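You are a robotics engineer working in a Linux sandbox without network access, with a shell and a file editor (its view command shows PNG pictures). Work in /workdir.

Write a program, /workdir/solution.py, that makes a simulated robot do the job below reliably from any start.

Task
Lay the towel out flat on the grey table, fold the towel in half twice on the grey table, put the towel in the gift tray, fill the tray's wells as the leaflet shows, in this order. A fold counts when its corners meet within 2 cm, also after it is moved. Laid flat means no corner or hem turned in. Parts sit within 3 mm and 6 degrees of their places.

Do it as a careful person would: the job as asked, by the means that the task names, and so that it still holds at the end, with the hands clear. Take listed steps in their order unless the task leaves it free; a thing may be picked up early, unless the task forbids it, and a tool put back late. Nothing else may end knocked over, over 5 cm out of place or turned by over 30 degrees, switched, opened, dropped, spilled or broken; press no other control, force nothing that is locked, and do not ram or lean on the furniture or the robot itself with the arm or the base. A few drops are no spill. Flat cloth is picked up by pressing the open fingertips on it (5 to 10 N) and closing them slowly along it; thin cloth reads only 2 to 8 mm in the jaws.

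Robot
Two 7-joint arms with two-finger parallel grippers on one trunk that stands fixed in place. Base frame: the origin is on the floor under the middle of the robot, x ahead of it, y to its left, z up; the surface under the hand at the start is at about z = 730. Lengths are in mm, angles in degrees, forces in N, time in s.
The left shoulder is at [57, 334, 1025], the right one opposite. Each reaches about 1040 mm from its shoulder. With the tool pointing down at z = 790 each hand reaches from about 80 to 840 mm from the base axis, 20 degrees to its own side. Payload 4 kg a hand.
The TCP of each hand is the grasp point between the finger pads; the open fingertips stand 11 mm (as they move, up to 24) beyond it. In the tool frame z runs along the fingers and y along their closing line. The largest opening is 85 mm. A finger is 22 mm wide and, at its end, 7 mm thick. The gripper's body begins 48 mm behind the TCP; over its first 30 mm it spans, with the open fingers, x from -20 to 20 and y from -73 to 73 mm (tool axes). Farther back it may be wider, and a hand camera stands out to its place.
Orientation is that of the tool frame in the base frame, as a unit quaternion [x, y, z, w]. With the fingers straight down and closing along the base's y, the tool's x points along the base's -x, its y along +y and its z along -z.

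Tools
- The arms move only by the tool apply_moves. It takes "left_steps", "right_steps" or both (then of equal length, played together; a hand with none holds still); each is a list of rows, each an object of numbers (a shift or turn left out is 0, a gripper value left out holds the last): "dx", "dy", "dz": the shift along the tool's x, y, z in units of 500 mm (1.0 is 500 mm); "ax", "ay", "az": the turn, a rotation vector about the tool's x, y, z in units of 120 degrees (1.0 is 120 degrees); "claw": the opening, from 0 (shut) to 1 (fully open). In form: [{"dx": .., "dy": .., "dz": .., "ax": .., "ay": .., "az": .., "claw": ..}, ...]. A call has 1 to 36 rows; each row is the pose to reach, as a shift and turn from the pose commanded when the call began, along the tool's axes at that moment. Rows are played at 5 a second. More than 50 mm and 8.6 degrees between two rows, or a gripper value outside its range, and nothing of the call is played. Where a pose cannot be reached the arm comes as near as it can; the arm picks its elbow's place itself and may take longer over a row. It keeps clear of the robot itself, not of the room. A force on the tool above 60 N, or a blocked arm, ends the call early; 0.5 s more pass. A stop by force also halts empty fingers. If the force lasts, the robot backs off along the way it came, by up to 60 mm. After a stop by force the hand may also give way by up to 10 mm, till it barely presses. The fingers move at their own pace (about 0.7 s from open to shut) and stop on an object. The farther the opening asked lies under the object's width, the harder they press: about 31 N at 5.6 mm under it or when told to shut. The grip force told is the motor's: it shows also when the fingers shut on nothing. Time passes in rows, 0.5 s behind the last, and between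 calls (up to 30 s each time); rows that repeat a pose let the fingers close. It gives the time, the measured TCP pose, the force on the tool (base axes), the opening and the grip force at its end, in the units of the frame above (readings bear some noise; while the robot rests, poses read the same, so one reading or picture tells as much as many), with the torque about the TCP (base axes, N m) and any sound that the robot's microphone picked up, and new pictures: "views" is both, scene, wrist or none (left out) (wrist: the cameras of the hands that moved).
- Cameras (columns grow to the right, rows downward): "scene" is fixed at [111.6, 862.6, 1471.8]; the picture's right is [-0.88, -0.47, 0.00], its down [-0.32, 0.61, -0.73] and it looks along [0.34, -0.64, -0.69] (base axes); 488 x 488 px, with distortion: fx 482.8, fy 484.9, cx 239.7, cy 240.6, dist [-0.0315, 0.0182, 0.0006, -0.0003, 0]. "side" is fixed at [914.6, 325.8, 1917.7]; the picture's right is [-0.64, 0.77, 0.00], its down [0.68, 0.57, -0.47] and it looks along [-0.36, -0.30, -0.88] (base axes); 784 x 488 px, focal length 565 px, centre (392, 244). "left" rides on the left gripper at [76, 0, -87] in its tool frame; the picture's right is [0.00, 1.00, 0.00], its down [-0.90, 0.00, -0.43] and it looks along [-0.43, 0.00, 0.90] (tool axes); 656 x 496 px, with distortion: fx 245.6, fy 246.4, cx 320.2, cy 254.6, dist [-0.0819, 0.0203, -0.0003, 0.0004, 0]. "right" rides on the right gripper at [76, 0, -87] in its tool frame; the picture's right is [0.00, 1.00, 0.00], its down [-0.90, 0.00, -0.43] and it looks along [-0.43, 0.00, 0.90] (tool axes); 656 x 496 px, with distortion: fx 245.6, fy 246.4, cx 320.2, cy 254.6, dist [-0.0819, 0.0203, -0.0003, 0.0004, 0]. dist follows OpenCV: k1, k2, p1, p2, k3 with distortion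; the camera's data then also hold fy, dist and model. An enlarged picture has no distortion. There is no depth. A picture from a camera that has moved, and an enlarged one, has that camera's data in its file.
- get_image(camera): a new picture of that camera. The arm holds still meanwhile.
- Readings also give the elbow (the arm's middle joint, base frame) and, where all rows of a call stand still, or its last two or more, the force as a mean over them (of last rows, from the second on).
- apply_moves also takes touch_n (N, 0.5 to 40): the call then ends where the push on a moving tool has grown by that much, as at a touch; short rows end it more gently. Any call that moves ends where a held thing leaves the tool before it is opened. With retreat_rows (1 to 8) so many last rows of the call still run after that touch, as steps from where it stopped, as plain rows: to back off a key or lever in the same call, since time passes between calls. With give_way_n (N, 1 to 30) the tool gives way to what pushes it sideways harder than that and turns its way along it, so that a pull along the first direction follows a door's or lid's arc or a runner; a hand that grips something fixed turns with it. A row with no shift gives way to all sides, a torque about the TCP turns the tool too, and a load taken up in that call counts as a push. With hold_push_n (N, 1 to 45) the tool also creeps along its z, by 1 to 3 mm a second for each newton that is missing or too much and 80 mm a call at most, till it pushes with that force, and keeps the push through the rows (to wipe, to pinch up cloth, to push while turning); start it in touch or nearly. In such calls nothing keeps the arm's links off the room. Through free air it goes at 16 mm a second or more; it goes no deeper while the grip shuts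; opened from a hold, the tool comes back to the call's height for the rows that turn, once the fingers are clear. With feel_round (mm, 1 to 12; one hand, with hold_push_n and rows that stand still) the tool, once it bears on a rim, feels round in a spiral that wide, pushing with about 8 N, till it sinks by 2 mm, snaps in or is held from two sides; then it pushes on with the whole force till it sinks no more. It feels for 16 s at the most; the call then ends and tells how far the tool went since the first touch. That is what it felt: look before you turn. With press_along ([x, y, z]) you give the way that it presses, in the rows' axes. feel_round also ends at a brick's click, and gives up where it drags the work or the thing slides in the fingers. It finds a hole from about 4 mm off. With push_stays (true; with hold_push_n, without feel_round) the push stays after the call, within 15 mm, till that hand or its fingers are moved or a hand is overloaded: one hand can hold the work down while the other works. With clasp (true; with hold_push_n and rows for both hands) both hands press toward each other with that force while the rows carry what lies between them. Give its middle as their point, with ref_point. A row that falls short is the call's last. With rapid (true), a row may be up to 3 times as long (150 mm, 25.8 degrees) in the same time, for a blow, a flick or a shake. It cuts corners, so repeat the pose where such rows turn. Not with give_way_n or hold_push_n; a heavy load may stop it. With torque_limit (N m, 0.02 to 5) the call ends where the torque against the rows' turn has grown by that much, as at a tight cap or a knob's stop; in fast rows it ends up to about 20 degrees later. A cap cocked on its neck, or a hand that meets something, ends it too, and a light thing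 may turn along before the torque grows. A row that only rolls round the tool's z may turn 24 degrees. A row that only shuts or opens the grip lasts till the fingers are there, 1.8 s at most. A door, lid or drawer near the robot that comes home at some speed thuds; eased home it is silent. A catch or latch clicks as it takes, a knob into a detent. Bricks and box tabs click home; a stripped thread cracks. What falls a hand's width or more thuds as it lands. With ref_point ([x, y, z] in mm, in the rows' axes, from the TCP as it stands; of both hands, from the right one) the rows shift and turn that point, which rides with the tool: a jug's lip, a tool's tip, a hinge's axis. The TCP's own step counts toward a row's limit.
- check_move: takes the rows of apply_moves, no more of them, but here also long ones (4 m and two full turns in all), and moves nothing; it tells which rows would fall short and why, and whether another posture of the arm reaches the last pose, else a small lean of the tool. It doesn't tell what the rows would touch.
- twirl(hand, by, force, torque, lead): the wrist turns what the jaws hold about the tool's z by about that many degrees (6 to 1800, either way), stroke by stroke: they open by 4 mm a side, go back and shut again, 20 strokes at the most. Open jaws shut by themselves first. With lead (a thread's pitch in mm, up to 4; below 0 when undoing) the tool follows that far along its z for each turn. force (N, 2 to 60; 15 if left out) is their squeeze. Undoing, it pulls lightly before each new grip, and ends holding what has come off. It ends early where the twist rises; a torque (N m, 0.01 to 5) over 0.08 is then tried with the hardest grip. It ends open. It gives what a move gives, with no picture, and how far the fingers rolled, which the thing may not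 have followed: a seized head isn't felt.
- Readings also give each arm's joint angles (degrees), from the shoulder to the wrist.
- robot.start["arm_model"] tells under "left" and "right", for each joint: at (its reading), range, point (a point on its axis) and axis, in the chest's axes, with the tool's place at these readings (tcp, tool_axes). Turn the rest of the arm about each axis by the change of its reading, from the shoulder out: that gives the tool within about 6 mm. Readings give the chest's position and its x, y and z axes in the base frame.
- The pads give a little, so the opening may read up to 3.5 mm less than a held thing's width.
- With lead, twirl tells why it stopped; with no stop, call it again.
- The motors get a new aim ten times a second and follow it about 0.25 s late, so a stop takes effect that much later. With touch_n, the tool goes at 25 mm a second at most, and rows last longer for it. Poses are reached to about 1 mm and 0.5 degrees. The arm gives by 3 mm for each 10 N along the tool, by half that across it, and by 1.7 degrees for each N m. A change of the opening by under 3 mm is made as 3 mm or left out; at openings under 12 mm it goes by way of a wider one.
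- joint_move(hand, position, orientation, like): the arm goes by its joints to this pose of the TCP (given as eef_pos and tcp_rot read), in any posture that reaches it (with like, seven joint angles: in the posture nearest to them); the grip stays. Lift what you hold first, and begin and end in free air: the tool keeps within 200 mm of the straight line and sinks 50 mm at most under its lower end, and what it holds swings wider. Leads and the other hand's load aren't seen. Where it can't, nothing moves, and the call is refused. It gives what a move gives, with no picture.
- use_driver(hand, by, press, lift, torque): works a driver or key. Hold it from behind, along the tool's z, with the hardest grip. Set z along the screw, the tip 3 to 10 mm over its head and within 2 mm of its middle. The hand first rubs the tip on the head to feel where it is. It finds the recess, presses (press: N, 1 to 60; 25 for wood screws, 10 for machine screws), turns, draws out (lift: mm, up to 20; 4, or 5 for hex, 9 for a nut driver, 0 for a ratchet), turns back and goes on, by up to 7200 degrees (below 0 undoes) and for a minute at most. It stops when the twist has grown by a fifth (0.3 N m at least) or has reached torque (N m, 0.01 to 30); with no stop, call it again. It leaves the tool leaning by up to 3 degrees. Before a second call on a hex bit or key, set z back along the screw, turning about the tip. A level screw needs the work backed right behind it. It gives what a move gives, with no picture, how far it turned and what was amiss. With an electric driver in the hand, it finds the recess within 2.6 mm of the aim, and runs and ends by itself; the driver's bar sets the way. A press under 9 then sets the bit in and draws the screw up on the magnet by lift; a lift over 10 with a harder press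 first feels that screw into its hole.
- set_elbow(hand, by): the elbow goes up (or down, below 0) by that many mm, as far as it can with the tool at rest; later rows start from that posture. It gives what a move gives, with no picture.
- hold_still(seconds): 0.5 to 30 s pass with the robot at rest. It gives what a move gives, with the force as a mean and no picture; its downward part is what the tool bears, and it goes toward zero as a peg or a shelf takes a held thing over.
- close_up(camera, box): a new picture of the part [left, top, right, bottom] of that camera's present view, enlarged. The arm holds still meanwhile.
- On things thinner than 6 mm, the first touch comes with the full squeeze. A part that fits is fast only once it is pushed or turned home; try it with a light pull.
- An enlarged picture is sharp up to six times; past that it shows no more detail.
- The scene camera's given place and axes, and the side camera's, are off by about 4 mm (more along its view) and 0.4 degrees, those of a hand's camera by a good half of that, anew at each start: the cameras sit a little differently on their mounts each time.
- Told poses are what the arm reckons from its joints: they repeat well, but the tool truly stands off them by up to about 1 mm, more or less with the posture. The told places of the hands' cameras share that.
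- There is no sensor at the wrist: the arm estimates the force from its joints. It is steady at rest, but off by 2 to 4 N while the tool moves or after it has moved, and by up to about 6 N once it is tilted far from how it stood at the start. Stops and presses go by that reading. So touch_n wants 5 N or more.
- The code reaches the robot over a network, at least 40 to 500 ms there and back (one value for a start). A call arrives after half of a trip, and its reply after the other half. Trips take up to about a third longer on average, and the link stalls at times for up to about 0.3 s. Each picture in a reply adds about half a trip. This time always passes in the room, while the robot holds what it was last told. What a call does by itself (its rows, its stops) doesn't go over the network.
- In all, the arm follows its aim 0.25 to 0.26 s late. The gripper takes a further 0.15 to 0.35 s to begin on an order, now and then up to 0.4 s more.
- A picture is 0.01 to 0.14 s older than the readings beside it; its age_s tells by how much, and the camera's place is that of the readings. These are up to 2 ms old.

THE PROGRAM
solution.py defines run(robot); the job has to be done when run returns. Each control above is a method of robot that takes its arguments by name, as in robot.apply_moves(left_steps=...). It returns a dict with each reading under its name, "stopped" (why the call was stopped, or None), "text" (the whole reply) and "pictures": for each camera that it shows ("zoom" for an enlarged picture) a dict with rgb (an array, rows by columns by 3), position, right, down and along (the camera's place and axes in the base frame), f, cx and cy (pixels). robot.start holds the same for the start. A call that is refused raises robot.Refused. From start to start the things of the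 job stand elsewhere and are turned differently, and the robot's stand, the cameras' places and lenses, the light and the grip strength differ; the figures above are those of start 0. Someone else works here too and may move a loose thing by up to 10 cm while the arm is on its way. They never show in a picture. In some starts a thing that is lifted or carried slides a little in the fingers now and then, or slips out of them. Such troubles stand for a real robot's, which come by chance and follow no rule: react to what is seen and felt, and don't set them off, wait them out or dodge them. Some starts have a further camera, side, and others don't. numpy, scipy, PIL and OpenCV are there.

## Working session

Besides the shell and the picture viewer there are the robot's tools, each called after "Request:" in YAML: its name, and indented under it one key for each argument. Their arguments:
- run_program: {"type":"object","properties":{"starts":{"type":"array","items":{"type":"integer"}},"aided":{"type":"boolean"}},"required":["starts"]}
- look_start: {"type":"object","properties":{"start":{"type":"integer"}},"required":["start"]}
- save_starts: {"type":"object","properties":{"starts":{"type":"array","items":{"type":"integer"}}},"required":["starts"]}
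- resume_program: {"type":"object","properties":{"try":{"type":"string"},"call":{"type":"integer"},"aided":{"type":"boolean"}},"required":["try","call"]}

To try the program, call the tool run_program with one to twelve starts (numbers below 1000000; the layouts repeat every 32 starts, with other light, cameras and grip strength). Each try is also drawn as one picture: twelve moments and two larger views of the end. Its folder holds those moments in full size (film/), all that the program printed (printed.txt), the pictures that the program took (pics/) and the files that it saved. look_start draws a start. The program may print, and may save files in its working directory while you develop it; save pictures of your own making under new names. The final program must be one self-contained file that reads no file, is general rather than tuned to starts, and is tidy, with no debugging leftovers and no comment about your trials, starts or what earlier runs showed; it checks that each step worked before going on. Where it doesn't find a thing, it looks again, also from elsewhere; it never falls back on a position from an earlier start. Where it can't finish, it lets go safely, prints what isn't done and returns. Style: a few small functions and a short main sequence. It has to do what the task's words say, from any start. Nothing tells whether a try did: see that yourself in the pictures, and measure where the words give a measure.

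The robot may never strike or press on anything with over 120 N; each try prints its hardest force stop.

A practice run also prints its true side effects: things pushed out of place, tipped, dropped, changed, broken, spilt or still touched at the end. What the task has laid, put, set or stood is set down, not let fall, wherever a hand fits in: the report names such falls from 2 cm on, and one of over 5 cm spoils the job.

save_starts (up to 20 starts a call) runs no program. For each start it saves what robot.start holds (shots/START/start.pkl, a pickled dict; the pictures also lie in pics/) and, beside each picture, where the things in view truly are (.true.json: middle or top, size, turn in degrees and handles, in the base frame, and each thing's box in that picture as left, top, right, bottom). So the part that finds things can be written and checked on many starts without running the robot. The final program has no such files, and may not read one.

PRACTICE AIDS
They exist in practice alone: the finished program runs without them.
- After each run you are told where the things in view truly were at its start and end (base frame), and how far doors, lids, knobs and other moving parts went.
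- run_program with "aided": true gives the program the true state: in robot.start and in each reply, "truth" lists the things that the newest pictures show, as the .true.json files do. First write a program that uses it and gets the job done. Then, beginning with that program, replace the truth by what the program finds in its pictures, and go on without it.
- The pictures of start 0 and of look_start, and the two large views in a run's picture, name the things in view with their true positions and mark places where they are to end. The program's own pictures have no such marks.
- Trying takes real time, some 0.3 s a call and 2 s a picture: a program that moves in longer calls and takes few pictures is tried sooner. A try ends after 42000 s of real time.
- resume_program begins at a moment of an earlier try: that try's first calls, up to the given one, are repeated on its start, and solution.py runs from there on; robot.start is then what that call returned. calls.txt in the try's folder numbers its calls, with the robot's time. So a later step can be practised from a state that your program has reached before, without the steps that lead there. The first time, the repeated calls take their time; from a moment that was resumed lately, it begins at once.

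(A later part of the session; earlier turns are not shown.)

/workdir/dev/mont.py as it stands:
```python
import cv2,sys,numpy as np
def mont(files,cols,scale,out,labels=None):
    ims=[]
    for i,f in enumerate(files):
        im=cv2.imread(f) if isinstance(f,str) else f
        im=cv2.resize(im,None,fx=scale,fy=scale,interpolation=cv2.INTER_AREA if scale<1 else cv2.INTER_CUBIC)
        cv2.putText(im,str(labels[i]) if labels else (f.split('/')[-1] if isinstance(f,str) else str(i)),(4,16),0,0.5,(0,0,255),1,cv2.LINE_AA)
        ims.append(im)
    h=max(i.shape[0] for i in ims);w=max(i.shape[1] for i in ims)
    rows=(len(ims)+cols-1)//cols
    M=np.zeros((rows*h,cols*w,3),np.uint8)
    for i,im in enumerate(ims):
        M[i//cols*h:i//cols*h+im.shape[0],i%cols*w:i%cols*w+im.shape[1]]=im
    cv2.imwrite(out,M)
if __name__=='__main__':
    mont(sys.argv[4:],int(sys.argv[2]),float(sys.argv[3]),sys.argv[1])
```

Request:
resume_program:
  try: "118_start34"
  call: 120
  aided: true

```text
start 34: the program ran to its end; ended at 422 s after 89 calls; force stops 0; side effects: none; picture: runs/132_start34/film.png
truly, at the start (base frame, mm): towel middle [548.0, 311.0, 758.0], its own corners [[507.0, 412.0, 740.0], [512.0, 295.0, 731.0], [506.0, 214.0, 732.0], [636.0, 366.0, 735.0]], 18% lying open; grey table top [665.0, 205.0, 730.0], turned -90.0 degrees; gift tray top [525.0, -99.0, 735.0], turned -90.0 degrees; cedar block middle [736.0, 401.0, 752.0], turned -174.0 degrees; cedar block middle [609.0, 543.0, 752.0], turned 125.0 degrees; soap bar middle [431.0, 669.0, 752.0], turned -126.0 degrees; teal mending spool middle [667.0, 510.0, 753.0], turned 28.0 degrees; yellow mending spool middle [651.0, 598.0, 753.0], turned 160.0 degrees; cream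 mending spool middle [449.0, 567.0, 753.0], turned 78.0 degrees; gift tray middle [525.0, -125.0, 745.0], turned -90.0 degrees
truly, at the end (base frame, mm): towel middle [516.0, -113.0, 741.0], its own corners [[422.0, -38.0, 740.0], [428.0, -34.0, 739.0], [418.0, -50.0, 745.0], [421.0, -40.0, 745.0]], 25% lying open; grey table top [665.0, 205.0, 730.0], turned -90.0 degrees; gift tray top [525.0, -99.0, 735.0], turned -90.0 degrees; cedar block middle [385.0, 605.0, 752.0], turned -141.0 degrees; cedar block middle [624.0, 680.0, 752.0], turned 135.0 degrees; soap bar middle [431.0, 669.0, 752.0], turned -126.0 degrees; teal mending spool middle [564.0, 620.0, 753.0], turned 40.0 degrees; yellow mending spool middle [651.0, 598.0, 753.0], turned 160.0 degrees; cream mending spool middle [475.0, 605.0, 753.0], turned 81.0 degrees; gift tray middle [525.0, -125.0, 745.0], turned -90.0 degrees; hand wheel middle [400.0, -410.0, 761.0], turned 90.0 degrees; heddle block middle [400.0, -600.0, 762.0], turned -90.0 degrees; thumb nut middle [400.0, -480.0, 736.0], turned -90.0 degrees; thumb nut middle [400.0, -540.0, 736.0], turned -90.0 degrees; side frame middle [580.0, -605.0, 790.0], turned -90.0 degrees; loom beam middle [574.0, -440.0, 743.0], turned -90.0 degrees
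```

```bash
cd /workdir; d=$(ls -d runs/*_start* | tail -1); cat $d/log.txt; python3 dev/mont.py dev/m.jpg 4 1 $d/s*short.png $d/s*end.jpg
```

```text
  236   C 0 423,357,4 427,352,3 431,55,1 426,62,3 w 85.2 85.2
  247 views #6 [210, 300, 209, 305] open 0.51 -4,5 5,-7 true 6.0
  251   short s03 0 [7.5, 6.0] true 1,7,3 6,0,1
  254   short s04 3 [0.0, 1.0] true 0,1,4 3,6,3
  276 views #18 [213, 300, 209, 303] open 0.51 -4,5 5,-4 true 4.5
  280   short s07 0 [4.5, 4.5] true 2,5,5 7,1,1
  282   short s08 3 [0.0, 1.0] true 0,1,4 3,6,2
  305 views #30 [213, 300, 209, 303] open 0.51 -5,5 4,-4 true 4.5
  308   short s11 0 [4.0, 4.0] true 2,4,4 6,0,1
  311   short s12 3 [0.5, 1.0] true 0,1,4 4,6,3
  325   pinch l(620,100) lean 0 w 4.5 F 5 r(438,96) lean 0 w 8.4 F 3
  330   C over 424,347,5 427,343,3 430,306,13 432,306,22 w 3.9 3.6
  334   C off 423,347,4 427,343,2 430,330,21 427,343,19 w 48.0 48.9
  357   C swept 422,346,4 426,341,2 425,345,12 424,351,15 w 74.7 2.7
  366   fold2 True
  366   C crimp 423,344,4 427,340,2 425,342,9 424,355,11 w 39.9 2.7
  368 s13_towel #60 share 0.28 sides [214, 149, 210, 156] blunt 4 open 0.27 -1,10 0,-3 -2,-1 2,-5 max 17
  370   short s14 3 [12.0, 11.0] true 4,2,11 4,15,9 2,13,4 6,17,2
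  370 True #62
  375 tray [525.1, -124.6, 0.1] match 1.56 contrast 1.00
  378 s15_towel #68 share 0.28 sides [216, 148, 210, 155] blunt 4 open 0.27 -1,10 0,-3 -2,-1 2,-5 max 17
  392   pinch l(620,275) lean 0 w 7.2 F 5 r(437,259) lean 0 w 9.6 F 3
  414 tray [525.1, -124.6, 0.1] match 1.18 contrast 1.00
  416 s16_towel #84 share 0.26 sides [205, 157, 208, 140] blunt 16 open 0.25 -1,0 -4,-10 0,2 6,6 max 19
  421   short s17 3 [16.0, 13.5] true 0,4,15 -1,14,15 1,2,10 7,-1,9
  421   in tray True [[142.4, 210.9], [114.2, 84.1]]
  421   C tray 422,-38,10 428,-34,9 418,-50,15 421,-40,15 w 85.2 84.9
  421 -1,0 -4,-10 0,2 6,6 max 19
  421 END real 334
```

View /workdir/dev/m.jpg

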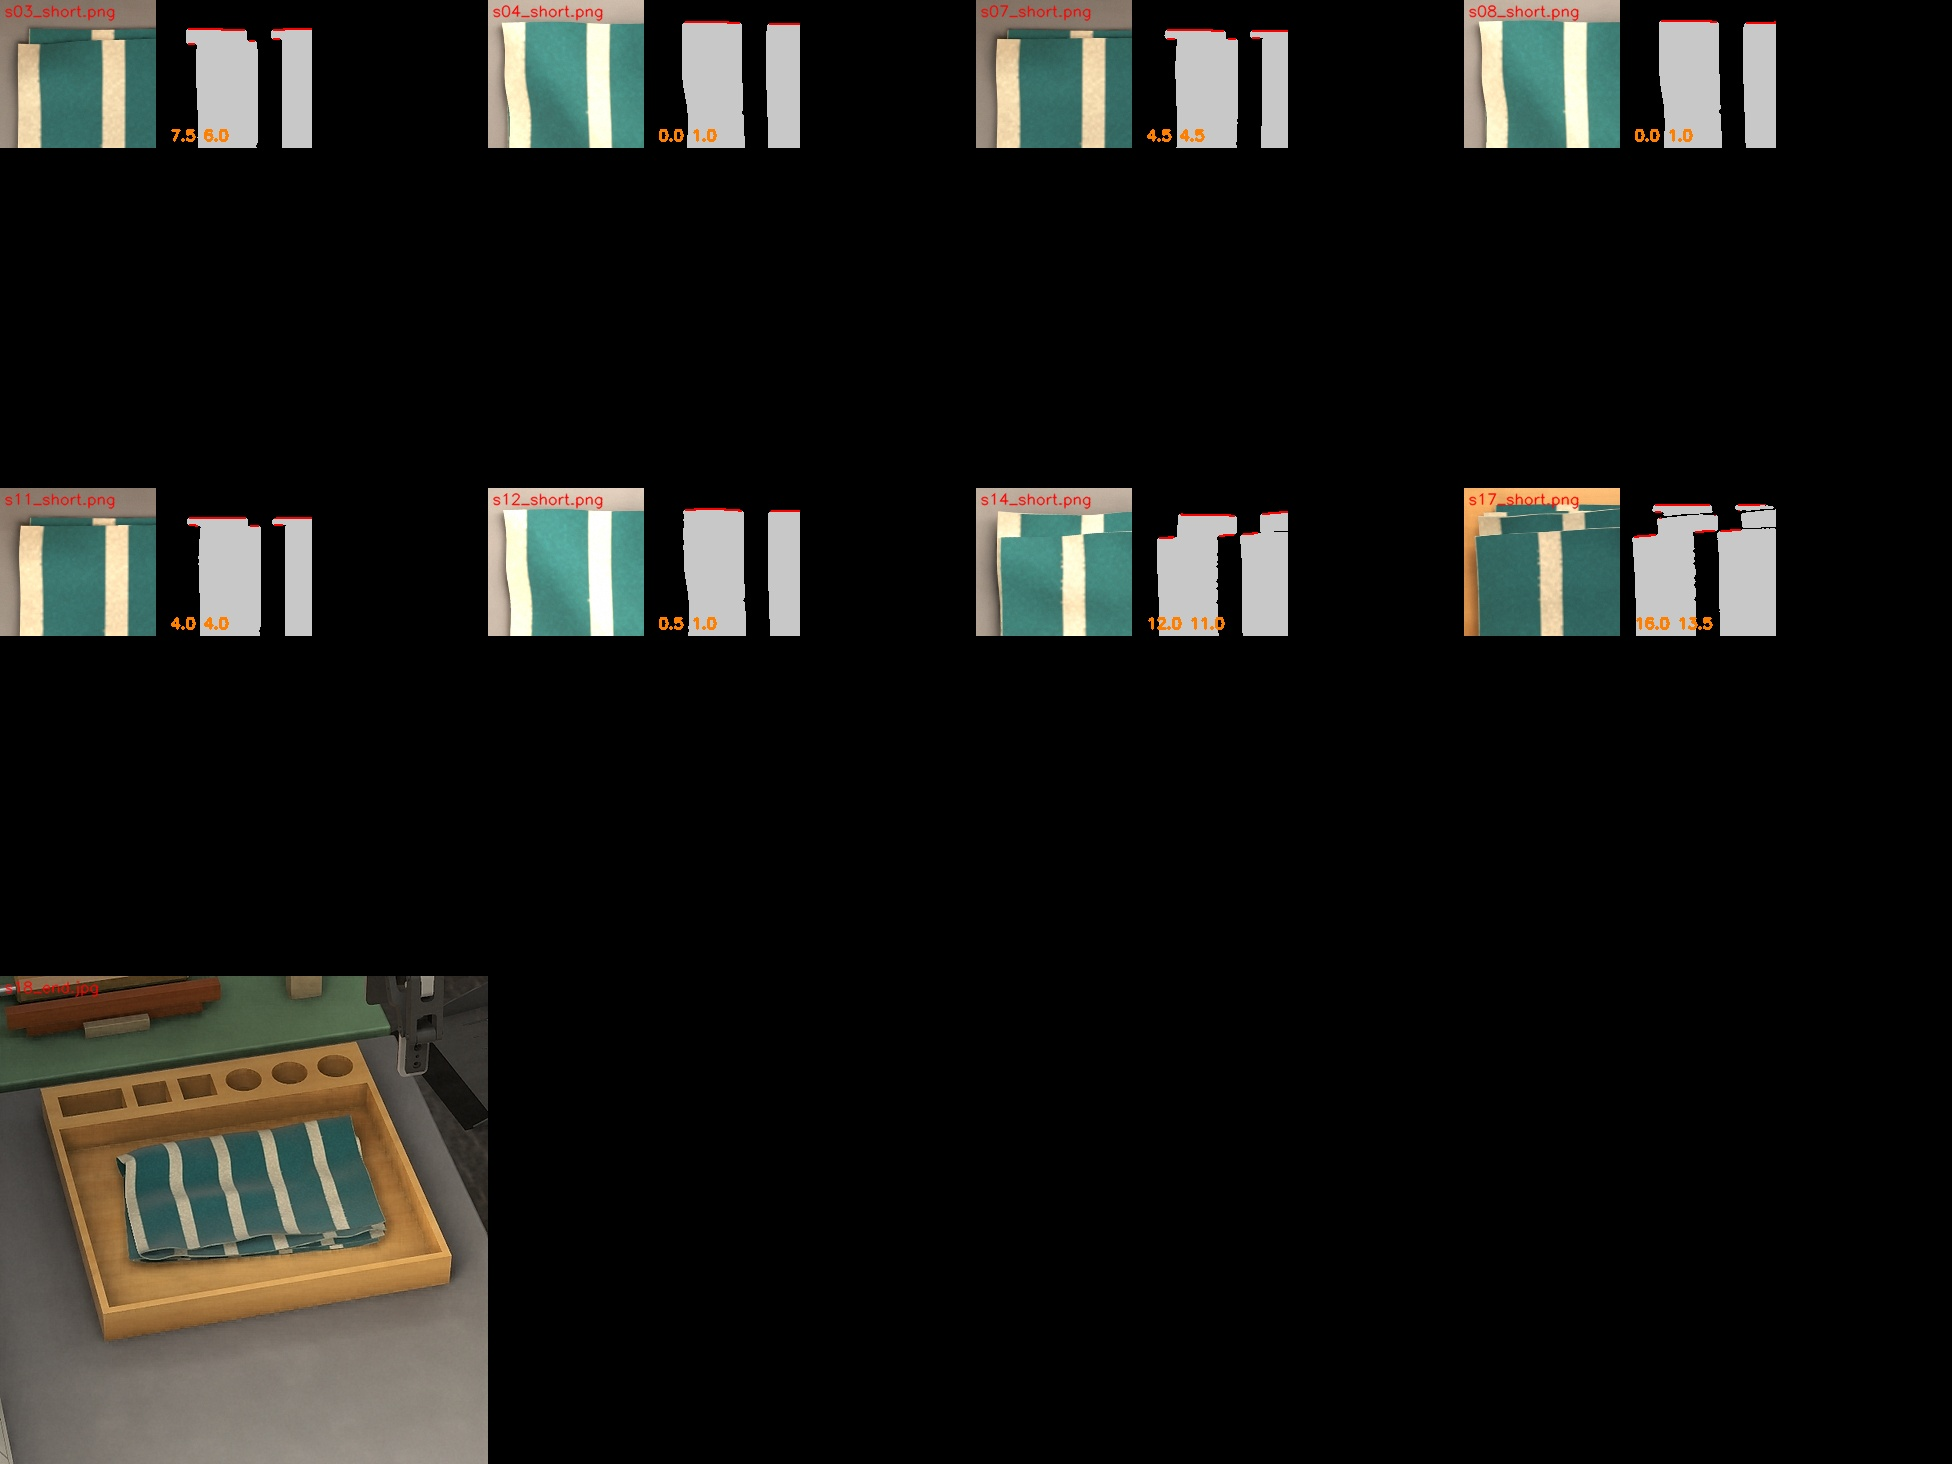

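```bash
cd /workdir; wc -l src/*; cat src/c_cloth.py
```

```text
  325 src/a_core.py
  118 src/b_site.py
  568 src/c_cloth.py
  143 src/d_seeparts.py
  294 src/e_parts.py
   33 src/f_main.py
 1481 total
# ---------------------------------------------------------------- seeing the towel

TOWEL = np.array([293, 410])
CORNERS = np.array([[-1, -1], [1, -1], [1, 1], [-1, 1]])


class Towel:
    """The towel's outline on a level plane."""

    def __init__(self, cam, low, high, z=TABLE + 3):
        self.plan = Plan(cam, low, high, z)
        maps = tints(self.plan.rgb)
        self.teal = morph((maps[1] < -.3) & (maps[2] > -.25) & self.plan.seen, cv2.MORPH_OPEN, 1)
        bodies = blobs(morph(self.teal, cv2.MORPH_CLOSE, 11), 3000)
        self.mask = None
        if bodies:
            self.trace(bodies[0], maps)

    def trace(self, body, maps):
        """Adds the pale stripes and hems to the teal body."""
        around = morph(body, cv2.MORPH_DILATE, 30)
        table = ~morph(body, cv2.MORPH_DILATE, 12) & (abs(maps[1:]) < .2).all(0)
        _, red, blue = (image - blurred(image * table, 20) / (blurred(table, 20) + 1e-6) for image in maps)
        narrow = morph(maps[0], cv2.MORPH_TOPHAT, 12)
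        stripes = (narrow > .13) & (maps[0] > .12) | (narrow - blue > .17) & (blue < -.05) & (narrow > .03)
        mask = around & ((red < -.17) & (blue > -.25) | stripes & (blue > -.35) & (red < .15))
        mask = morph(morph(mask, cv2.MORPH_CLOSE, 3), cv2.MORPH_OPEN, 2) | morph(body, cv2.MORPH_ERODE, 4)
        self.body, self.mask = body, ndimage.binary_fill_holes(blobs(mask)[0])
        self.ring = self.plan.places(outline(self.mask))
        self.middle = self.plan.xy[self.mask].mean(0)
        self.share = self.mask.sum() / TOWEL.prod()
        dy, dx = np.gradient(blurred(self.teal, 1.5))
        ways = (dx + 1j * dy) ** 2 * morph(self.mask, cv2.MORPH_ERODE, 5)
        self.grain = [blurred(part, 7) for part in (ways.real, ways.imag, abs(ways))]

    def spot(self, site, tip, along, depth):
        """Where to pinch close to a tip so that both fingers, closing across a way, bear on cloth."""
        grid = np.dstack(np.meshgrid(np.arange(-34, 35), np.arange(-34, 35)))
        patch = (abs(grid @ along) < 13) & (abs(grid @ across(along)) < 31)
        cover = cv2.filter2D(self.mask.astype(np.float32), -1, patch / patch.sum())
        x, y = np.moveaxis(self.plan.xy, -1, 0)
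        free = self.mask & (x > site.near + 15) & (x < site.far) & (y > site.right + 28 + 22 * abs(along[0]))
        merit = cover - .008 * abs(length(self.plan.xy - tip) - depth) + 9 * free
        return self.plan.xy.reshape(-1, 2)[merit.argmax()]

    def tips(self):
        return cv2.approxPolyDP(cv2.convexHull(self.ring.astype(np.float32)), 5, True)[:, 0].astype(float)

    def hem_share(self, tips):
        """How much of the line between two tips the stripes meet squarely, as they do a long hem that lies on top."""
        along = unit(tips[1] - tips[0])
        band = np.linspace(*tips, 40)[:, None] + np.outer(np.arange(-24, 25, 6), across(along))
        real, imag, total = (self.plan.at(image, band) for image in self.grain)
        return (((real - 1j * imag) * (along @ (1, 1j)) ** 2).real > .75 * total + .001).any(1).mean()

    def corners(self):
        """Where the sides of a four-sided outline meet, from the near right corner on by the far right one."""
        frame = turning(nearest(cv2.minAreaRect(self.ring.astype(np.float32))[2], 0, 90))
        corners = []
        for signs in CORNERS:
            local = self.ring @ frame * signs
            away, lines = local.max(0) - local, []
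            for k in (0, 1):
                side = (away[:, k] > np.maximum(away[:, 1 - k], 15)) & (away[:, k] < 100) & (away[:, 1 - k] < 70)
                lines.append(cv2.fitLine(self.ring[side].astype(np.float32), cv2.DIST_L1, 0, .01, .01).reshape(2, 2)
                             if side.sum() > 10 else np.array([frame[:, k], self.middle]))
            normals = np.array([across(way) for way, _ in lines])
            corners.append(np.linalg.lstsq(normals, [n @ line[1] for n, line in zip(normals, lines)], rcond=None)[0])
        return np.array(corners)

    def blunt(self):
        """How far the outline stays from each corner."""
        return np.array([length(self.ring - corner).min() for corner in self.corners()])

    def is_oblong(self, size, under, over, sharp=12):
        """Whether the outline has four sharp corners and sides of about these lengths."""
        corners = self.corners()
        excess = length(corners - np.roll(corners, -1, 0)) - np.tile(size, 2)
        return -under < excess.min() and excess.max() < over and self.blunt().max() < sharp


def see_towel(hands, site, height=430, turn=0):
    """The towel on the table, looked for farther afield if it is not where it is worked on."""
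    for wider, aside in ((0, 0), (90, 0), (90, 220)):
        low, high = (site.near - 20, site.right - 30 + aside), (site.far + 30 + wider, site.right + 550 + aside)
        towel = Towel(hands.look("left" if low[1] > -275 else "right", low, high, height, turn=turn), low, high)
        if towel.mask is not None:
            return towel
    raise Failed("the towel was not found on the table")


def two_views(hands, site):
    """The towel as seen with the hand turned both ways, which evens out how its camera is mounted."""
    return [see_towel(hands, site, 480, turn) for turn in (-90, 90)]


def sides_at(corners, k):
    """The ways from a near corner along the hem and along the side edge."""
    return unit(corners[3 - k] - corners[k]), unit(corners[k ^ 1] - corners[k])


def shortfall(hands, corners, k, z=TABLE + 3):
    """How far within the side edge a folded towel's top layer ends near a corner: at the hem, and a stripe farther on.

    On a whole layer the stripes run square to that edge; where the layer ends, they break off.
    """
    inward, along = sides_at(corners, k)
    middle = corners[k] + 25 * inward + 30 * along
    cam = hands.look("left" if middle[1] > -100 else "right", middle - 48, middle + 48, 290, z)
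    u, v = np.meshgrid(np.arange(-10, 68, .5), np.arange(-12, 62, .5))
    red = tints(cam["rgb"], np.ones(cam["rgb"].shape[:2], bool))[1]
    red = shades(cam, red, corners[k] + np.outer(v, inward) + np.outer(u, along), z).reshape(u.shape)
    teal = morph(red < np.percentile(red[(v > 15) & (u > 5)], (25, 92)).mean(), cv2.MORPH_OPEN, 1)
    side = np.percentile(np.where(teal, v, v.max()).min(0)[u[0] > 12], 20)
    dv, du = np.gradient(blurred(teal, 2))
    broken = (abs(dv) > .16) & (abs(dv) > .8 * abs(du))
    D.teal = cam, teal, broken
    return np.array([v[broken & part].max(initial=side) - side for part in (u < 22, u > 26)])


def best_tips(towel, side):
    """The two tips that likeliest end a long hem, rather on a given side, and how much of that hem shows.

    Where no hem shows, they are the tips farthest apart.
    """
    pairs = [np.array(tips) for tips in itertools.combinations(towel.tips(), 2)]
    spans = np.array([length(first - second) for first, second in pairs])
    shown = np.array([towel.hem_share(tips) for tips in pairs]) * (spans > 240)
    sides = (np.mean(pairs, axis=1) - towel.middle) @ side
    k = np.argmax(np.minimum(shown, .8) - abs(spans - 405) / 400 + sides / 3000 - (shown < .4))
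    return (pairs[k], shown[k]) if shown[k] >= .4 else (pairs[spans.argmax()], 0)


# ---------------------------------------------------------------- handling the towel

LEFT_HAND_LIMIT = -475       # the left hand works in a tray whose middle is no farther right than this


def on_cloth(hand, xy, up, yaw, lean=(0, 0)):
    """The pose with both fingertips this far above the table; it leans only across their closing line."""
    p = in_reach(hand, pose(xy, TABLE + up, yaw, lean), heading(yaw))
    return shifted(p, z=6 * np.sin(np.radians(length(p[4:]))))


def pair_of(first, second, up, bound_for=None):
    """Poses for the hands at two places, closing across the line between them; close together, they keep back to back."""
    out, y = unit(first - second), (first + (second if bound_for is None else bound_for))[1]
    if (out[1] if abs(out[1]) > .35 else out[0] * y) < 0:
        first, second, out = second, first, -out
    span, poses = length(first - second), {}
    for hand, xy, way in (("left", first, -out), ("right", second, out)):
        easy = easy_yaw(hand, xy)
        yaw = nearest(bearing(way), easy)
        if span > 240 or abs(yaw - easy) > 165:
            yaw = nearest(yaw, easy + (nearest(bearing(out), 90) - 90) / 2, 180)
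        poses[hand] = on_cloth(hand, xy, up, yaw, 7 * way * (span < 170))
    return poses


def holding(hands):
    return [hand for hand in BOTH if 1 < hands.width(hand) < 15]


def closing(spot, openings, way=0 * X, lower=0):
    """Poses that keep the fingertips on the cloth as they shut or part.

    Where a way is given, the finger on that side rests at the spot and the other one moves, that much lower.
    """
    for k, opening in enumerate(openings):
        short = np.hypot(57, 5.5) - np.sqrt(57 ** 2 - (opening / 2 - 5.5) ** 2)     # parted fingers reach less far
        tilt = lower * min(1 / (opening + 7), .05)
        shift = -way * opening / 2 if way.any() else k % 2 * 1.5 * heading(spot[3])
        yield spot + pose(shift, -short - tilt * opening / 2, 0, np.degrees(tilt) * way)


def come_down(hands, goals, opening):
    """Sets the parted fingertips down gently; returns whether they got there."""
    ways = {hand: [shifted(goal, z=up) for up in (22, 8, 3, 0)] for hand, goal in goals.items()}
    return not (hands.travel({hand: shifted(goal, z=45) for hand, goal in goals.items()}, claw=opening)
                or hands.move(ways, step=25, wait=2))


def pinch(hands, spots, opening=48, *scoop):
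    """Presses the fingertips on the cloth and shuts them slowly; returns whether all these hands hold it."""
    openings = np.linspace(opening, 0, opening // 4 + 1)
    ways = {hand: list(closing(spot, openings, *scoop)) for hand, spot in spots.items()}
    if not come_down(hands, {hand: way[0] for hand, way in ways.items()}, opening):
        return False
    hands.play({hand: way[1:] for hand, way in ways.items()}, openings[1:], {})
    hands.grip(spots, 0)
    return set(spots) <= set(holding(hands))


def let_go(hands, which, opening=40):
    hands.move({hand: hands.aim[hand] for hand in which}, claw=opening)
    hands.lift([hand for hand in which if hands.aim[hand][2] < TABLE + 200], 70, step=25)


def take_tips(hands, site, towel, tips):
    for depth, up in ((0, -1.5), (35, -3)):
        spots = pair_of(*(towel.spot(site, tip, unit(tips[0] - tips[1]), depth) for tip in tips), up)
        if length(spots["left"][:2] - spots["right"][:2]) < 120 or not all(map(reaches, BOTH, spots.values())):
            return False
        if pinch(hands, spots):
            return True
        let_go(hands, BOTH)
    return False


def gap_of(hands):
    return hands.aim["left"][:2] - hands.aim["right"][:2]


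def middle_of(hands):
    return (hands.aim["left"][:2] + hands.aim["right"][:2]) / 2


def lead(hands, path, step=25, rigid=False, wait=0):
    """Leads both hands along (middle, height, gap from the right hand to the left one, and maybe a lean along x).

    Led rigidly, they keep their leans along the gap.
    """
    ways, before = {hand: [] for hand in BOTH}, unit(gap_of(hands))
    for (middle, up, gap, *lean), hand in itertools.product(path, BOTH):
        yaw = hands.aim[hand][3] + nearest(bearing(gap) - bearing(before), 0)
        own = hands.aim[hand][4:] @ before if rigid else -7 * SIDE[hand] * (length(gap) < 170)
        p = pose(middle + SIDE[hand] * gap / 2, TABLE + up, yaw, sum(lean) * X + own * unit(gap))
        ways[hand].append(in_reach(hand, in_reach(hand, p, across(unit(gap)))))
    return hands.move(ways, step=step, wait=wait)


def hang_up(hands, site):
    """Lifts the towel clear of the table, with the hands side by side."""
    gap, middle = gap_of(hands), middle_of(hands)
    turn = nearest(90 - bearing(gap), 0)
    return lead(hands, [(middle + t * (site.middle - middle), 100 + 250 * t, turning(t * turn) @ gap)
                        for t in (0, .33, .67, 1)], 35)


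def stretch(hands, most):
    """Parts the hands step by step till the cloth begins to pull."""
    pulls = []
    while length(gap_of(hands)) < most and len(holding(hands)) == 2:
        if hands.move({hand: shifted(hands.aim[hand], 6 * SIDE[hand] * Y) for hand in BOTH}, wait=1):
            return
        pulls.append((hands.force("right") - hands.force("left"))[1] / 2)
        D.pulls.append('%d:%.1f'%(length(gap_of(hands)),pulls[-1]))
        if pulls[-1] > np.median(pulls) + 2.5:
            return


def lay_down(hands, site, to_edge):
    """Draws the hanging towel out on the table; the hem that hangs over the near edge cannot stay turned in."""
    gap = gap_of(hands)
    y = max(site.middle[1], min(site.right + 50 + gap[1] / 2, 345))
    if to_edge:
        path = ((340, 315, 0, 0), (340, 305, 0, 0), (340, 304, 0, 0), (330, 295, 0, 0), (240, 255, 0, 0), (150, 175, 0, 0),
                (15, 25, 0, -12), (-10, 14, 0, -15))
    else:
        path = ((-25, 320, 0, 0), (-25, 240, 0, 0), (-25, 235, 0, 0), (70, 215, 0, 0), (283, 15, 0, 0), (303, 3, 40, 0))
    return lead(hands, [(np.array([site.near + x, y]), up, gap - slack * Y, lean) for x, up, slack, lean in path], 30)


def trail(hands, site, hand):
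    """Lets the towel hang from one hand and lays it down, so that the corner that hung lowest comes to lie bare."""
    way, yaw = -SIDE[hand] * Y, nearest(90, easy_yaw(hand, site.middle), 180)
    path = [in_reach(hand, pose(site.middle + on * way, TABLE + up, yaw))
            for on, up in ((-230, 490), (-215, 420), (-140, 330), (150, 20), (170, 3))]
    let_go(hands, [OTHER[hand]])
    hands.travel({hand: hands.aim[hand], **hands.out_of_way(hand, path[-1][1])})
    hands.move({hand: path}, step=30)


def set_down(hands, site):
    """Lets go of the towel, lowering it onto the free table first if it hangs."""
    held = holding(hands)
    if any(hands.aim[hand][1] < site.right + 20 for hand in held):
        hands.lift(held, 80, step=20)
        by = site.right + 60 - min(hands.aim[hand][1] for hand in held)
        hands.move({hand: in_reach(hand, pose(hands.aim[hand][:2] + by * Y, *hands.aim[hand][2:4])) for hand in held}, step=20)
    if any(hands.aim[hand][2] > TABLE + 20 for hand in held):
        hands.move({hand: in_reach(hand, pose(np.maximum(hands.aim[hand][:2], (site.near + 60, site.right + 40)),
                                              TABLE + 12, hands.aim[hand][3])) for hand in held}, step=20)
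    let_go(hands, BOTH)


def shake_out(hands, site, towel):
    """Takes as few layers as it can at the near left tip and lets the others fall open."""
    tip = max(towel.tips(), key=lambda tip: tip[1] - 2 * tip[0])
    xy = towel.spot(site, tip, Y, 0)
    hand = "left" if xy[1] > -200 else "right"
    for up in (11, 8.5, 6, 3.5, 1, -2):
        if pinch(hands, {hand: on_cloth(hand, xy, up, nearest(90, easy_yaw(hand, xy), 180))}):
            trail(hands, site, hand)
            break
    set_down(hands, site)


def spread(hands, site, towel, tips, whole_hem):
    """Lifts the towel by two tips, draws them apart and lays it down."""
    if not take_tips(hands, site, towel, tips):
        return shake_out(hands, site, see_towel(hands, site))
    to_edge = whole_hem and (towel.middle - tips[0]) @ across(gap_of(hands)) < 0
    if not hang_up(hands, site):
        stretch(hands, length(gap_of(hands)) + 5 if whole_hem else 445)
    if len(holding(hands)) == 2 and not lay_down(hands, site, to_edge):
        return let_go(hands, BOTH)
    if holding(hands):
        trail(hands, site, min(holding(hands), key=hands.width))
    set_down(hands, site)


def draw_in(hands, site, towel):
    """Slides a towel that hangs over the near edge onto the table, pressing on its far corners."""
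    inner = towel.plan.xy[morph(towel.mask, cv2.MORPH_ERODE, 24)]
    spots = np.array([inner[np.argmax(inner @ (1, side))] for side in (.8, -.8)])
    if length(spots[0] - spots[1]) < 150:
        spots = towel.middle + np.array([75 * Y, -75 * Y])
    goals = spots + np.outer(np.clip(site.far - 42 - spots[:, 0], 5, 140), X)
    path = [pair_of(*xy, up) for xy, up in ((spots, 30), (spots, 15), (spots, 5), (spots, -2), (goals, -2), (goals, 15))]
    hands.travel(path[0], TABLE + 60, claw=30)
    hands.move({hand: [step[hand] for step in path[1:]] for hand in BOTH}, step=15)


def on_table(hands, site):
    """A view of the towel, after drawing in what hangs over the near edge."""
    towel = see_towel(hands, site)
    for _ in range(2):
        if towel.ring[:, 0].min() < site.near + 8 and towel.ring[:, 0].max() < site.far - 25:
            draw_in(hands, site, towel)
            towel = see_towel(hands, site)
    return towel


def rub(hands, xy, way, up, openings, higher=0):
    """One finger holds the cloth down at a place while the other one, along a way from it, moves to these openings."""
    spots = {hand: on_cloth(hand, xy, up, nearest(bearing(way) + 90, easy_yaw(hand, xy), 180)) for hand in BOTH}
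    hand = min(BOTH, key=lambda hand: (not reaches(hand, spots[hand]), abs(length(xy - SHOULDER[hand][:2]) - 450)))
    path = list(closing(spots[hand], openings, -way, -higher))
    if come_down(hands, {hand: path[0]}, openings[0]):
        hands.play({hand: path[:1] + path + path[-1:] * 2}, [*openings] + 3 * [openings[-1]], {})
    hands.lift([hand], 45, step=25)


def smooth_corner(hands, corners, k, up):
    """Sweeps a corner flat that stands up."""
    way = -unit(sum(sides_at(corners, k)))
    rub(hands, corners[k] - 52 * way, way, up, range(4, 60, 5), .7)


def lay_flat(hands, site):
    """Spreads the towel pass by pass, and shakes it out where that leads nowhere."""
    blind = nearly = 0
    for _ in range(40):
        towel = on_table(hands, site)
        if towel.is_oblong(TOWEL, 12, 20, sharp=25) and towel.blunt().max() > 6:
            for k in np.flatnonzero(towel.blunt() > 6):
                smooth_corner(hands, towel.corners(), k, -.5)
            towel = see_towel(hands, site)
        if towel.is_oblong(TOWEL, 12, 20, sharp=11):
            return
        tips, shown = best_tips(towel, X if nearly == 2 else -X)
        blind, nearly = 0 if shown else blind + 1, nearly + (towel.share > .85)
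        if blind > 2 or nearly > 4 or towel.is_oblong(TOWEL[::-1] / 2, 25, 35, sharp=20):
            shake_out(hands, site, towel)
            blind = nearly = 0
        else:
            spread(hands, site, towel, tips, shown >= .6 and towel.share > .55 and length(tips[0] - tips[1]) > 340)
    raise Failed("the towel would not lie flat")


def draw_out(hands, way, goal, hang, path, step=18):
    """Lifts the pinched towel till it hangs, and draws it out along a way, the crease to a goal.

    The path gives distances before the goal, with heights. Returns whether both hands still hold the towel.
    """
    gap, middle = 1.01 * gap_of(hands), middle_of(hands)
    square = length(gap) * across(way) * np.sign(across(way) @ (unit(gap) + Y / 2))
    turn = nearest(bearing(square) - bearing(gap), 0)
    rising = [(middle, hang / 2, gap)] + [(middle, hang, turning(t * turn) @ gap) for t in (0, .33, .67, 1)]
    landing = [(goal - way * back, up, square) for back, up in path]
    stopped = lead(hands, rising + landing[:1], rigid=True, wait=10) or lead(hands, landing[1:], step, rigid=True)
    return not stopped and len(holding(hands)) == 2


def slip_off(hands, way, opening, farther=0):
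    """Opens the fingers while the hands move on, so that they do not push the cloth back, and lifts them."""
    on = np.append(np.array([.25, .5, .75, 1, 1]) * opening / 2, opening / 2 + np.linspace(0, farther, 3))
    hands.play({hand: [in_reach(hand, shifted(hands.aim[hand], by * way), way) for by in on] for hand in BOTH},
               4 + np.minimum(2 * on, opening), {})
    hands.lift(BOTH, 70, step=20)


def corners_of(views):
    return np.mean([towel.corners() for towel in views], axis=0)


def first_fold(hands, site):
    """Halves the towel's length; its ends go down past the table's edge first, so that they cannot turn in."""
    corners = corners_of(two_views(hands, site))
    ends = (corners[[0, 1]] + corners[[3, 2]]) / 2
    spots = pair_of(*(ends + np.outer((14, -14), unit(ends[1] - ends[0]))), -.5)
    if not pinch(hands, spots) or max(map(hands.width, BOTH)) > 6:
        return False
    goal = np.array([site.far - 65, max(-100, site.right + (220 if site.right < 0 else 200))])
    edge = goal[0] - site.near
    if not draw_out(hands, X, goal, 227, ((edge + 25, 217), (edge + 25, 155), (edge - 60, 145), (20, 25), (0, 9))):
        return False
    slip_off(hands, X, 36)
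    return True


def inside(edge, opposite, depth):
    """Two places just within the ends of an edge, this far toward the opposite edge."""
    inward = (opposite - edge) / length(opposite - edge)[:, None]
    return edge + np.outer((15, -15), unit(edge[1] - edge[0])) + depth * inward


def facing(edge, opposite):
    """The way square to an edge that leads toward the opposite one."""
    way = across(unit(edge[1] - edge[0]))
    return way * np.sign(way @ (opposite - edge)[0])


def lay_over(hands, targets):
    """Carries the held edge in a low arc to two places; returns whether both hands still hold it."""
    start, goal, gap = middle_of(hands), targets.mean(0), gap_of(hands)
    last = unit(targets[1] - targets[0]) * length(gap) * np.sign((targets[1] - targets[0]) @ gap)
    angles = np.array([20, 45, 70, 95, 120, 145, 165, 180])
    arc = [(start + (1 - cos) / 2 * (goal - start), 78 * sin + angle / 15, gap + (1 - cos) / 2 * (last - gap))
           for angle, (cos, sin) in zip(angles, heading(angles).T)]
    return not lead(hands, arc, 20, rigid=True, wait=2) and len(holding(hands)) == 2


def square_up(hands, site):
    """Slides the top layer of the once folded towel till its sides meet the lower one's; returns the corners, or None.

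    One finger stops the lower layer's edge while the other one draws the top layer toward it.
    """
    smoothed = set()
    for tries_left in (4, 3, 2, 1, 0):
        views = two_views(hands, site)
        if not views[0].is_oblong(TOWEL[::-1] / (2, 1), 9, 22):
            return None
        corners = corners_of(views)
        at_hem, (right, left) = np.transpose([shortfall(hands, corners, k) for k in (0, 3)])
        curled = {k for k, more in zip((0, 3), at_hem - (right, left)) if more > 6} - smoothed
        if not tries_left or not curled and right < 4.5 and left < max(2, right + 1):
            return corners if at_hem.max() < 12 else None
        for k in curled:
            smooth_corner(hands, corners, k, .5)
            smoothed.add(k)
        if not curled:
            k, short, stop = (0, right, 2.5) if right > left else (3, left, -1.5)
            inward, along = sides_at(corners, k)
            first = min(1.25 * short, 14) + 14 - stop
            rub(hands, corners[k] + stop * inward + 13 * along, inward, -2.5, np.arange(first, 10.5 - stop, -3.2), 2.3)


def second_fold(hands, corners):
    """Halves the towel's width by scooping up its right side and laying it on the left one.

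    The fingers leave the edge bent up: it is swept flat, and at the corner bent the other way for a moment.
    """
    edge, goal = corners[[0, 1]], corners[[3, 2]]
    way = -facing(goal, edge)
    if not pinch(hands, pair_of(*inside(edge, goal, 45), -1, goal.mean(0)), 58, facing(edge, goal), 2.8):
        return False
    if hands.width(min(BOTH, key=lambda hand: hands.aim[hand][0])) > 8.5:
        return False
    if not lay_over(hands, inside(goal, edge, 48)):
        return False
    slip_off(hands, way, 44, 24); state('off')
    for xy in inside(goal, edge, 55)[::-1]:
        rub(hands, xy, way, 3.5, range(4, 75, 5), 1.5)
    state('swept')
    rub(hands, inside(goal, edge, 49)[0], way, 1, (40, 35, 30, 25, 25, 25, 30, 35, 40))
    return True


def is_packet(hands, towel, z):
    """Whether the towel is a quarter of its size, with its top layer's corner on the others."""
    return towel.is_oblong(TOWEL[::-1] / 2, 14, 20) and shortfall(hands, towel.corners(), 3, z)[0] < 15


def slide_tray(hands, site, by):
    """Draws the tray to the left by its wall from inside, or pushes it to the right from outside."""
    site.measure_tray(hands, 0)
    if abs(by) > 20:
        way = np.sign(by) * Y
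        start = in_reach("right", pose(site.in_tray(Y * (TRAY[1] / 2 - 3) - 22 * way), TABLE + 16, site.tray[2] - 270))
        hands.travel({"right": shifted(start, z=40)}, claw=70)
        hands.move({"right": [start, shifted(start, by * Y + 8 * way), shifted(start, by * Y)]}, step=8)
        hands.lift(["right"], 70)
        site.tray[1] += by
        site.measure_tray(hands, 0)


def to_tray(hands, site):
    """Scoops up the last crease and draws the towel over the wall into the tray.

    Its hems trail all the way, so that they can neither turn in nor shift against each other.
    """
    crease, hems = see_towel(hands, site).corners()[np.array([[0, 1], [3, 2]])]
    goal, way = site.in_tray(BED - (10, 42)), turning(site.tray[2]) @ -Y
    if pinch(hands, pair_of(*inside(crease, hems, 56), .5, goal), 68, facing(crease, hems), 3.5):
        start, gap = middle_of(hands), gap_of(hands)
        square = length(gap) * across(way) * np.sign(across(way) @ gap)
        path = [(start + 12 * way, 30, gap), (start + 40 * way, 62, gap)]
        path += [(goal - back * way, up, square) for back, up in ((170, 62), (110, 62), (50, 48), (20, 30), (0, 19))]
        if D.hang: draw_out(hands, way, goal, 165, ((180, 165), (180, 132), (100, 122), (70, 108), (45, 88), (25, 60), (8, 30), (0, 19)), 15)
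        if D.hang or not lead(hands, path, 15, rigid=True):
            hands.move({hand: hands.aim[hand] for hand in BOTH}, claw=70, wait=2)
            hands.lift(BOTH, 90, step=20)
    set_down(hands, site)


def fold_and_pack(hands, site):
    """Folds the flat towel twice and puts it in the tray; returns whether every step came out well."""
    corners = square_up(hands, site) if first_fold(hands, site) else None
    if corners is None or not second_fold(hands, corners) or not is_packet(hands, see_towel(hands, site), TABLE + 6):
        return False
    too_far = max(0, LEFT_HAND_LIMIT - site.tray[1])
    slide_tray(hands, site, too_far)
    to_tray(hands, site)
    slide_tray(hands, site, -too_far)
    if lies_in_tray(hands, site):
        return True
    out_of_tray(hands, site)
    return False


def towel_at_tray(hands, site):
    middle = site.in_tray(BED)
    return Towel(hands.look("right", middle - 180, middle + 180, 330), middle - 180, middle + 180, TRAY_FLOOR + 8)


def ordered(towel):
    box = cv2.boxPoints(cv2.minAreaRect(towel.plan.xy[towel.body].astype(np.float32)))
    return (box @ CORNERS.T).argmax(0)


def lies_in_tray(hands, site):
    towel = towel_at_tray(hands, site)
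    if towel.mask is None:
        return False
    body = site.from_tray(towel.plan.xy[towel.body]) - BED
    sides = np.sort(cv2.minAreaRect(body.astype(np.float32))[1])
    D.sides = sides, abs(body).max(0)
    shortfall(hands, cv2.boxPoints(cv2.minAreaRect(towel.plan.xy[towel.body].astype(np.float32)))[ordered(towel)], 3, TRAY_FLOOR + 6)
    return (abs(body).max(0) < (142, 120)).all() and (sides > (130, 168)).all() and (sides < (172, 228)).all()


def out_of_tray(hands, site):
    """Lifts a towel that lies badly in the tray, or on its rim, back onto the table."""
    towel = towel_at_tray(hands, site)
    if towel.mask is not None:
        places = towel.plan.xy[morph(towel.body, cv2.MORPH_ERODE, 8)]
        places = places[(abs(site.from_tray(places) - BED) < (95, 85)).all(-1)]
        if len(places):
            xy = places[places[:, 1].argmax()]
            if any(pinch(hands, {"right": on_cloth("right", xy, up, -90)}) for up in (10, 6)):
                hands.lift(["right"], 300, step=25)
                trail(hands, site, "right")
            set_down(hands, site)
            site.measure_tray(hands, 0)
```

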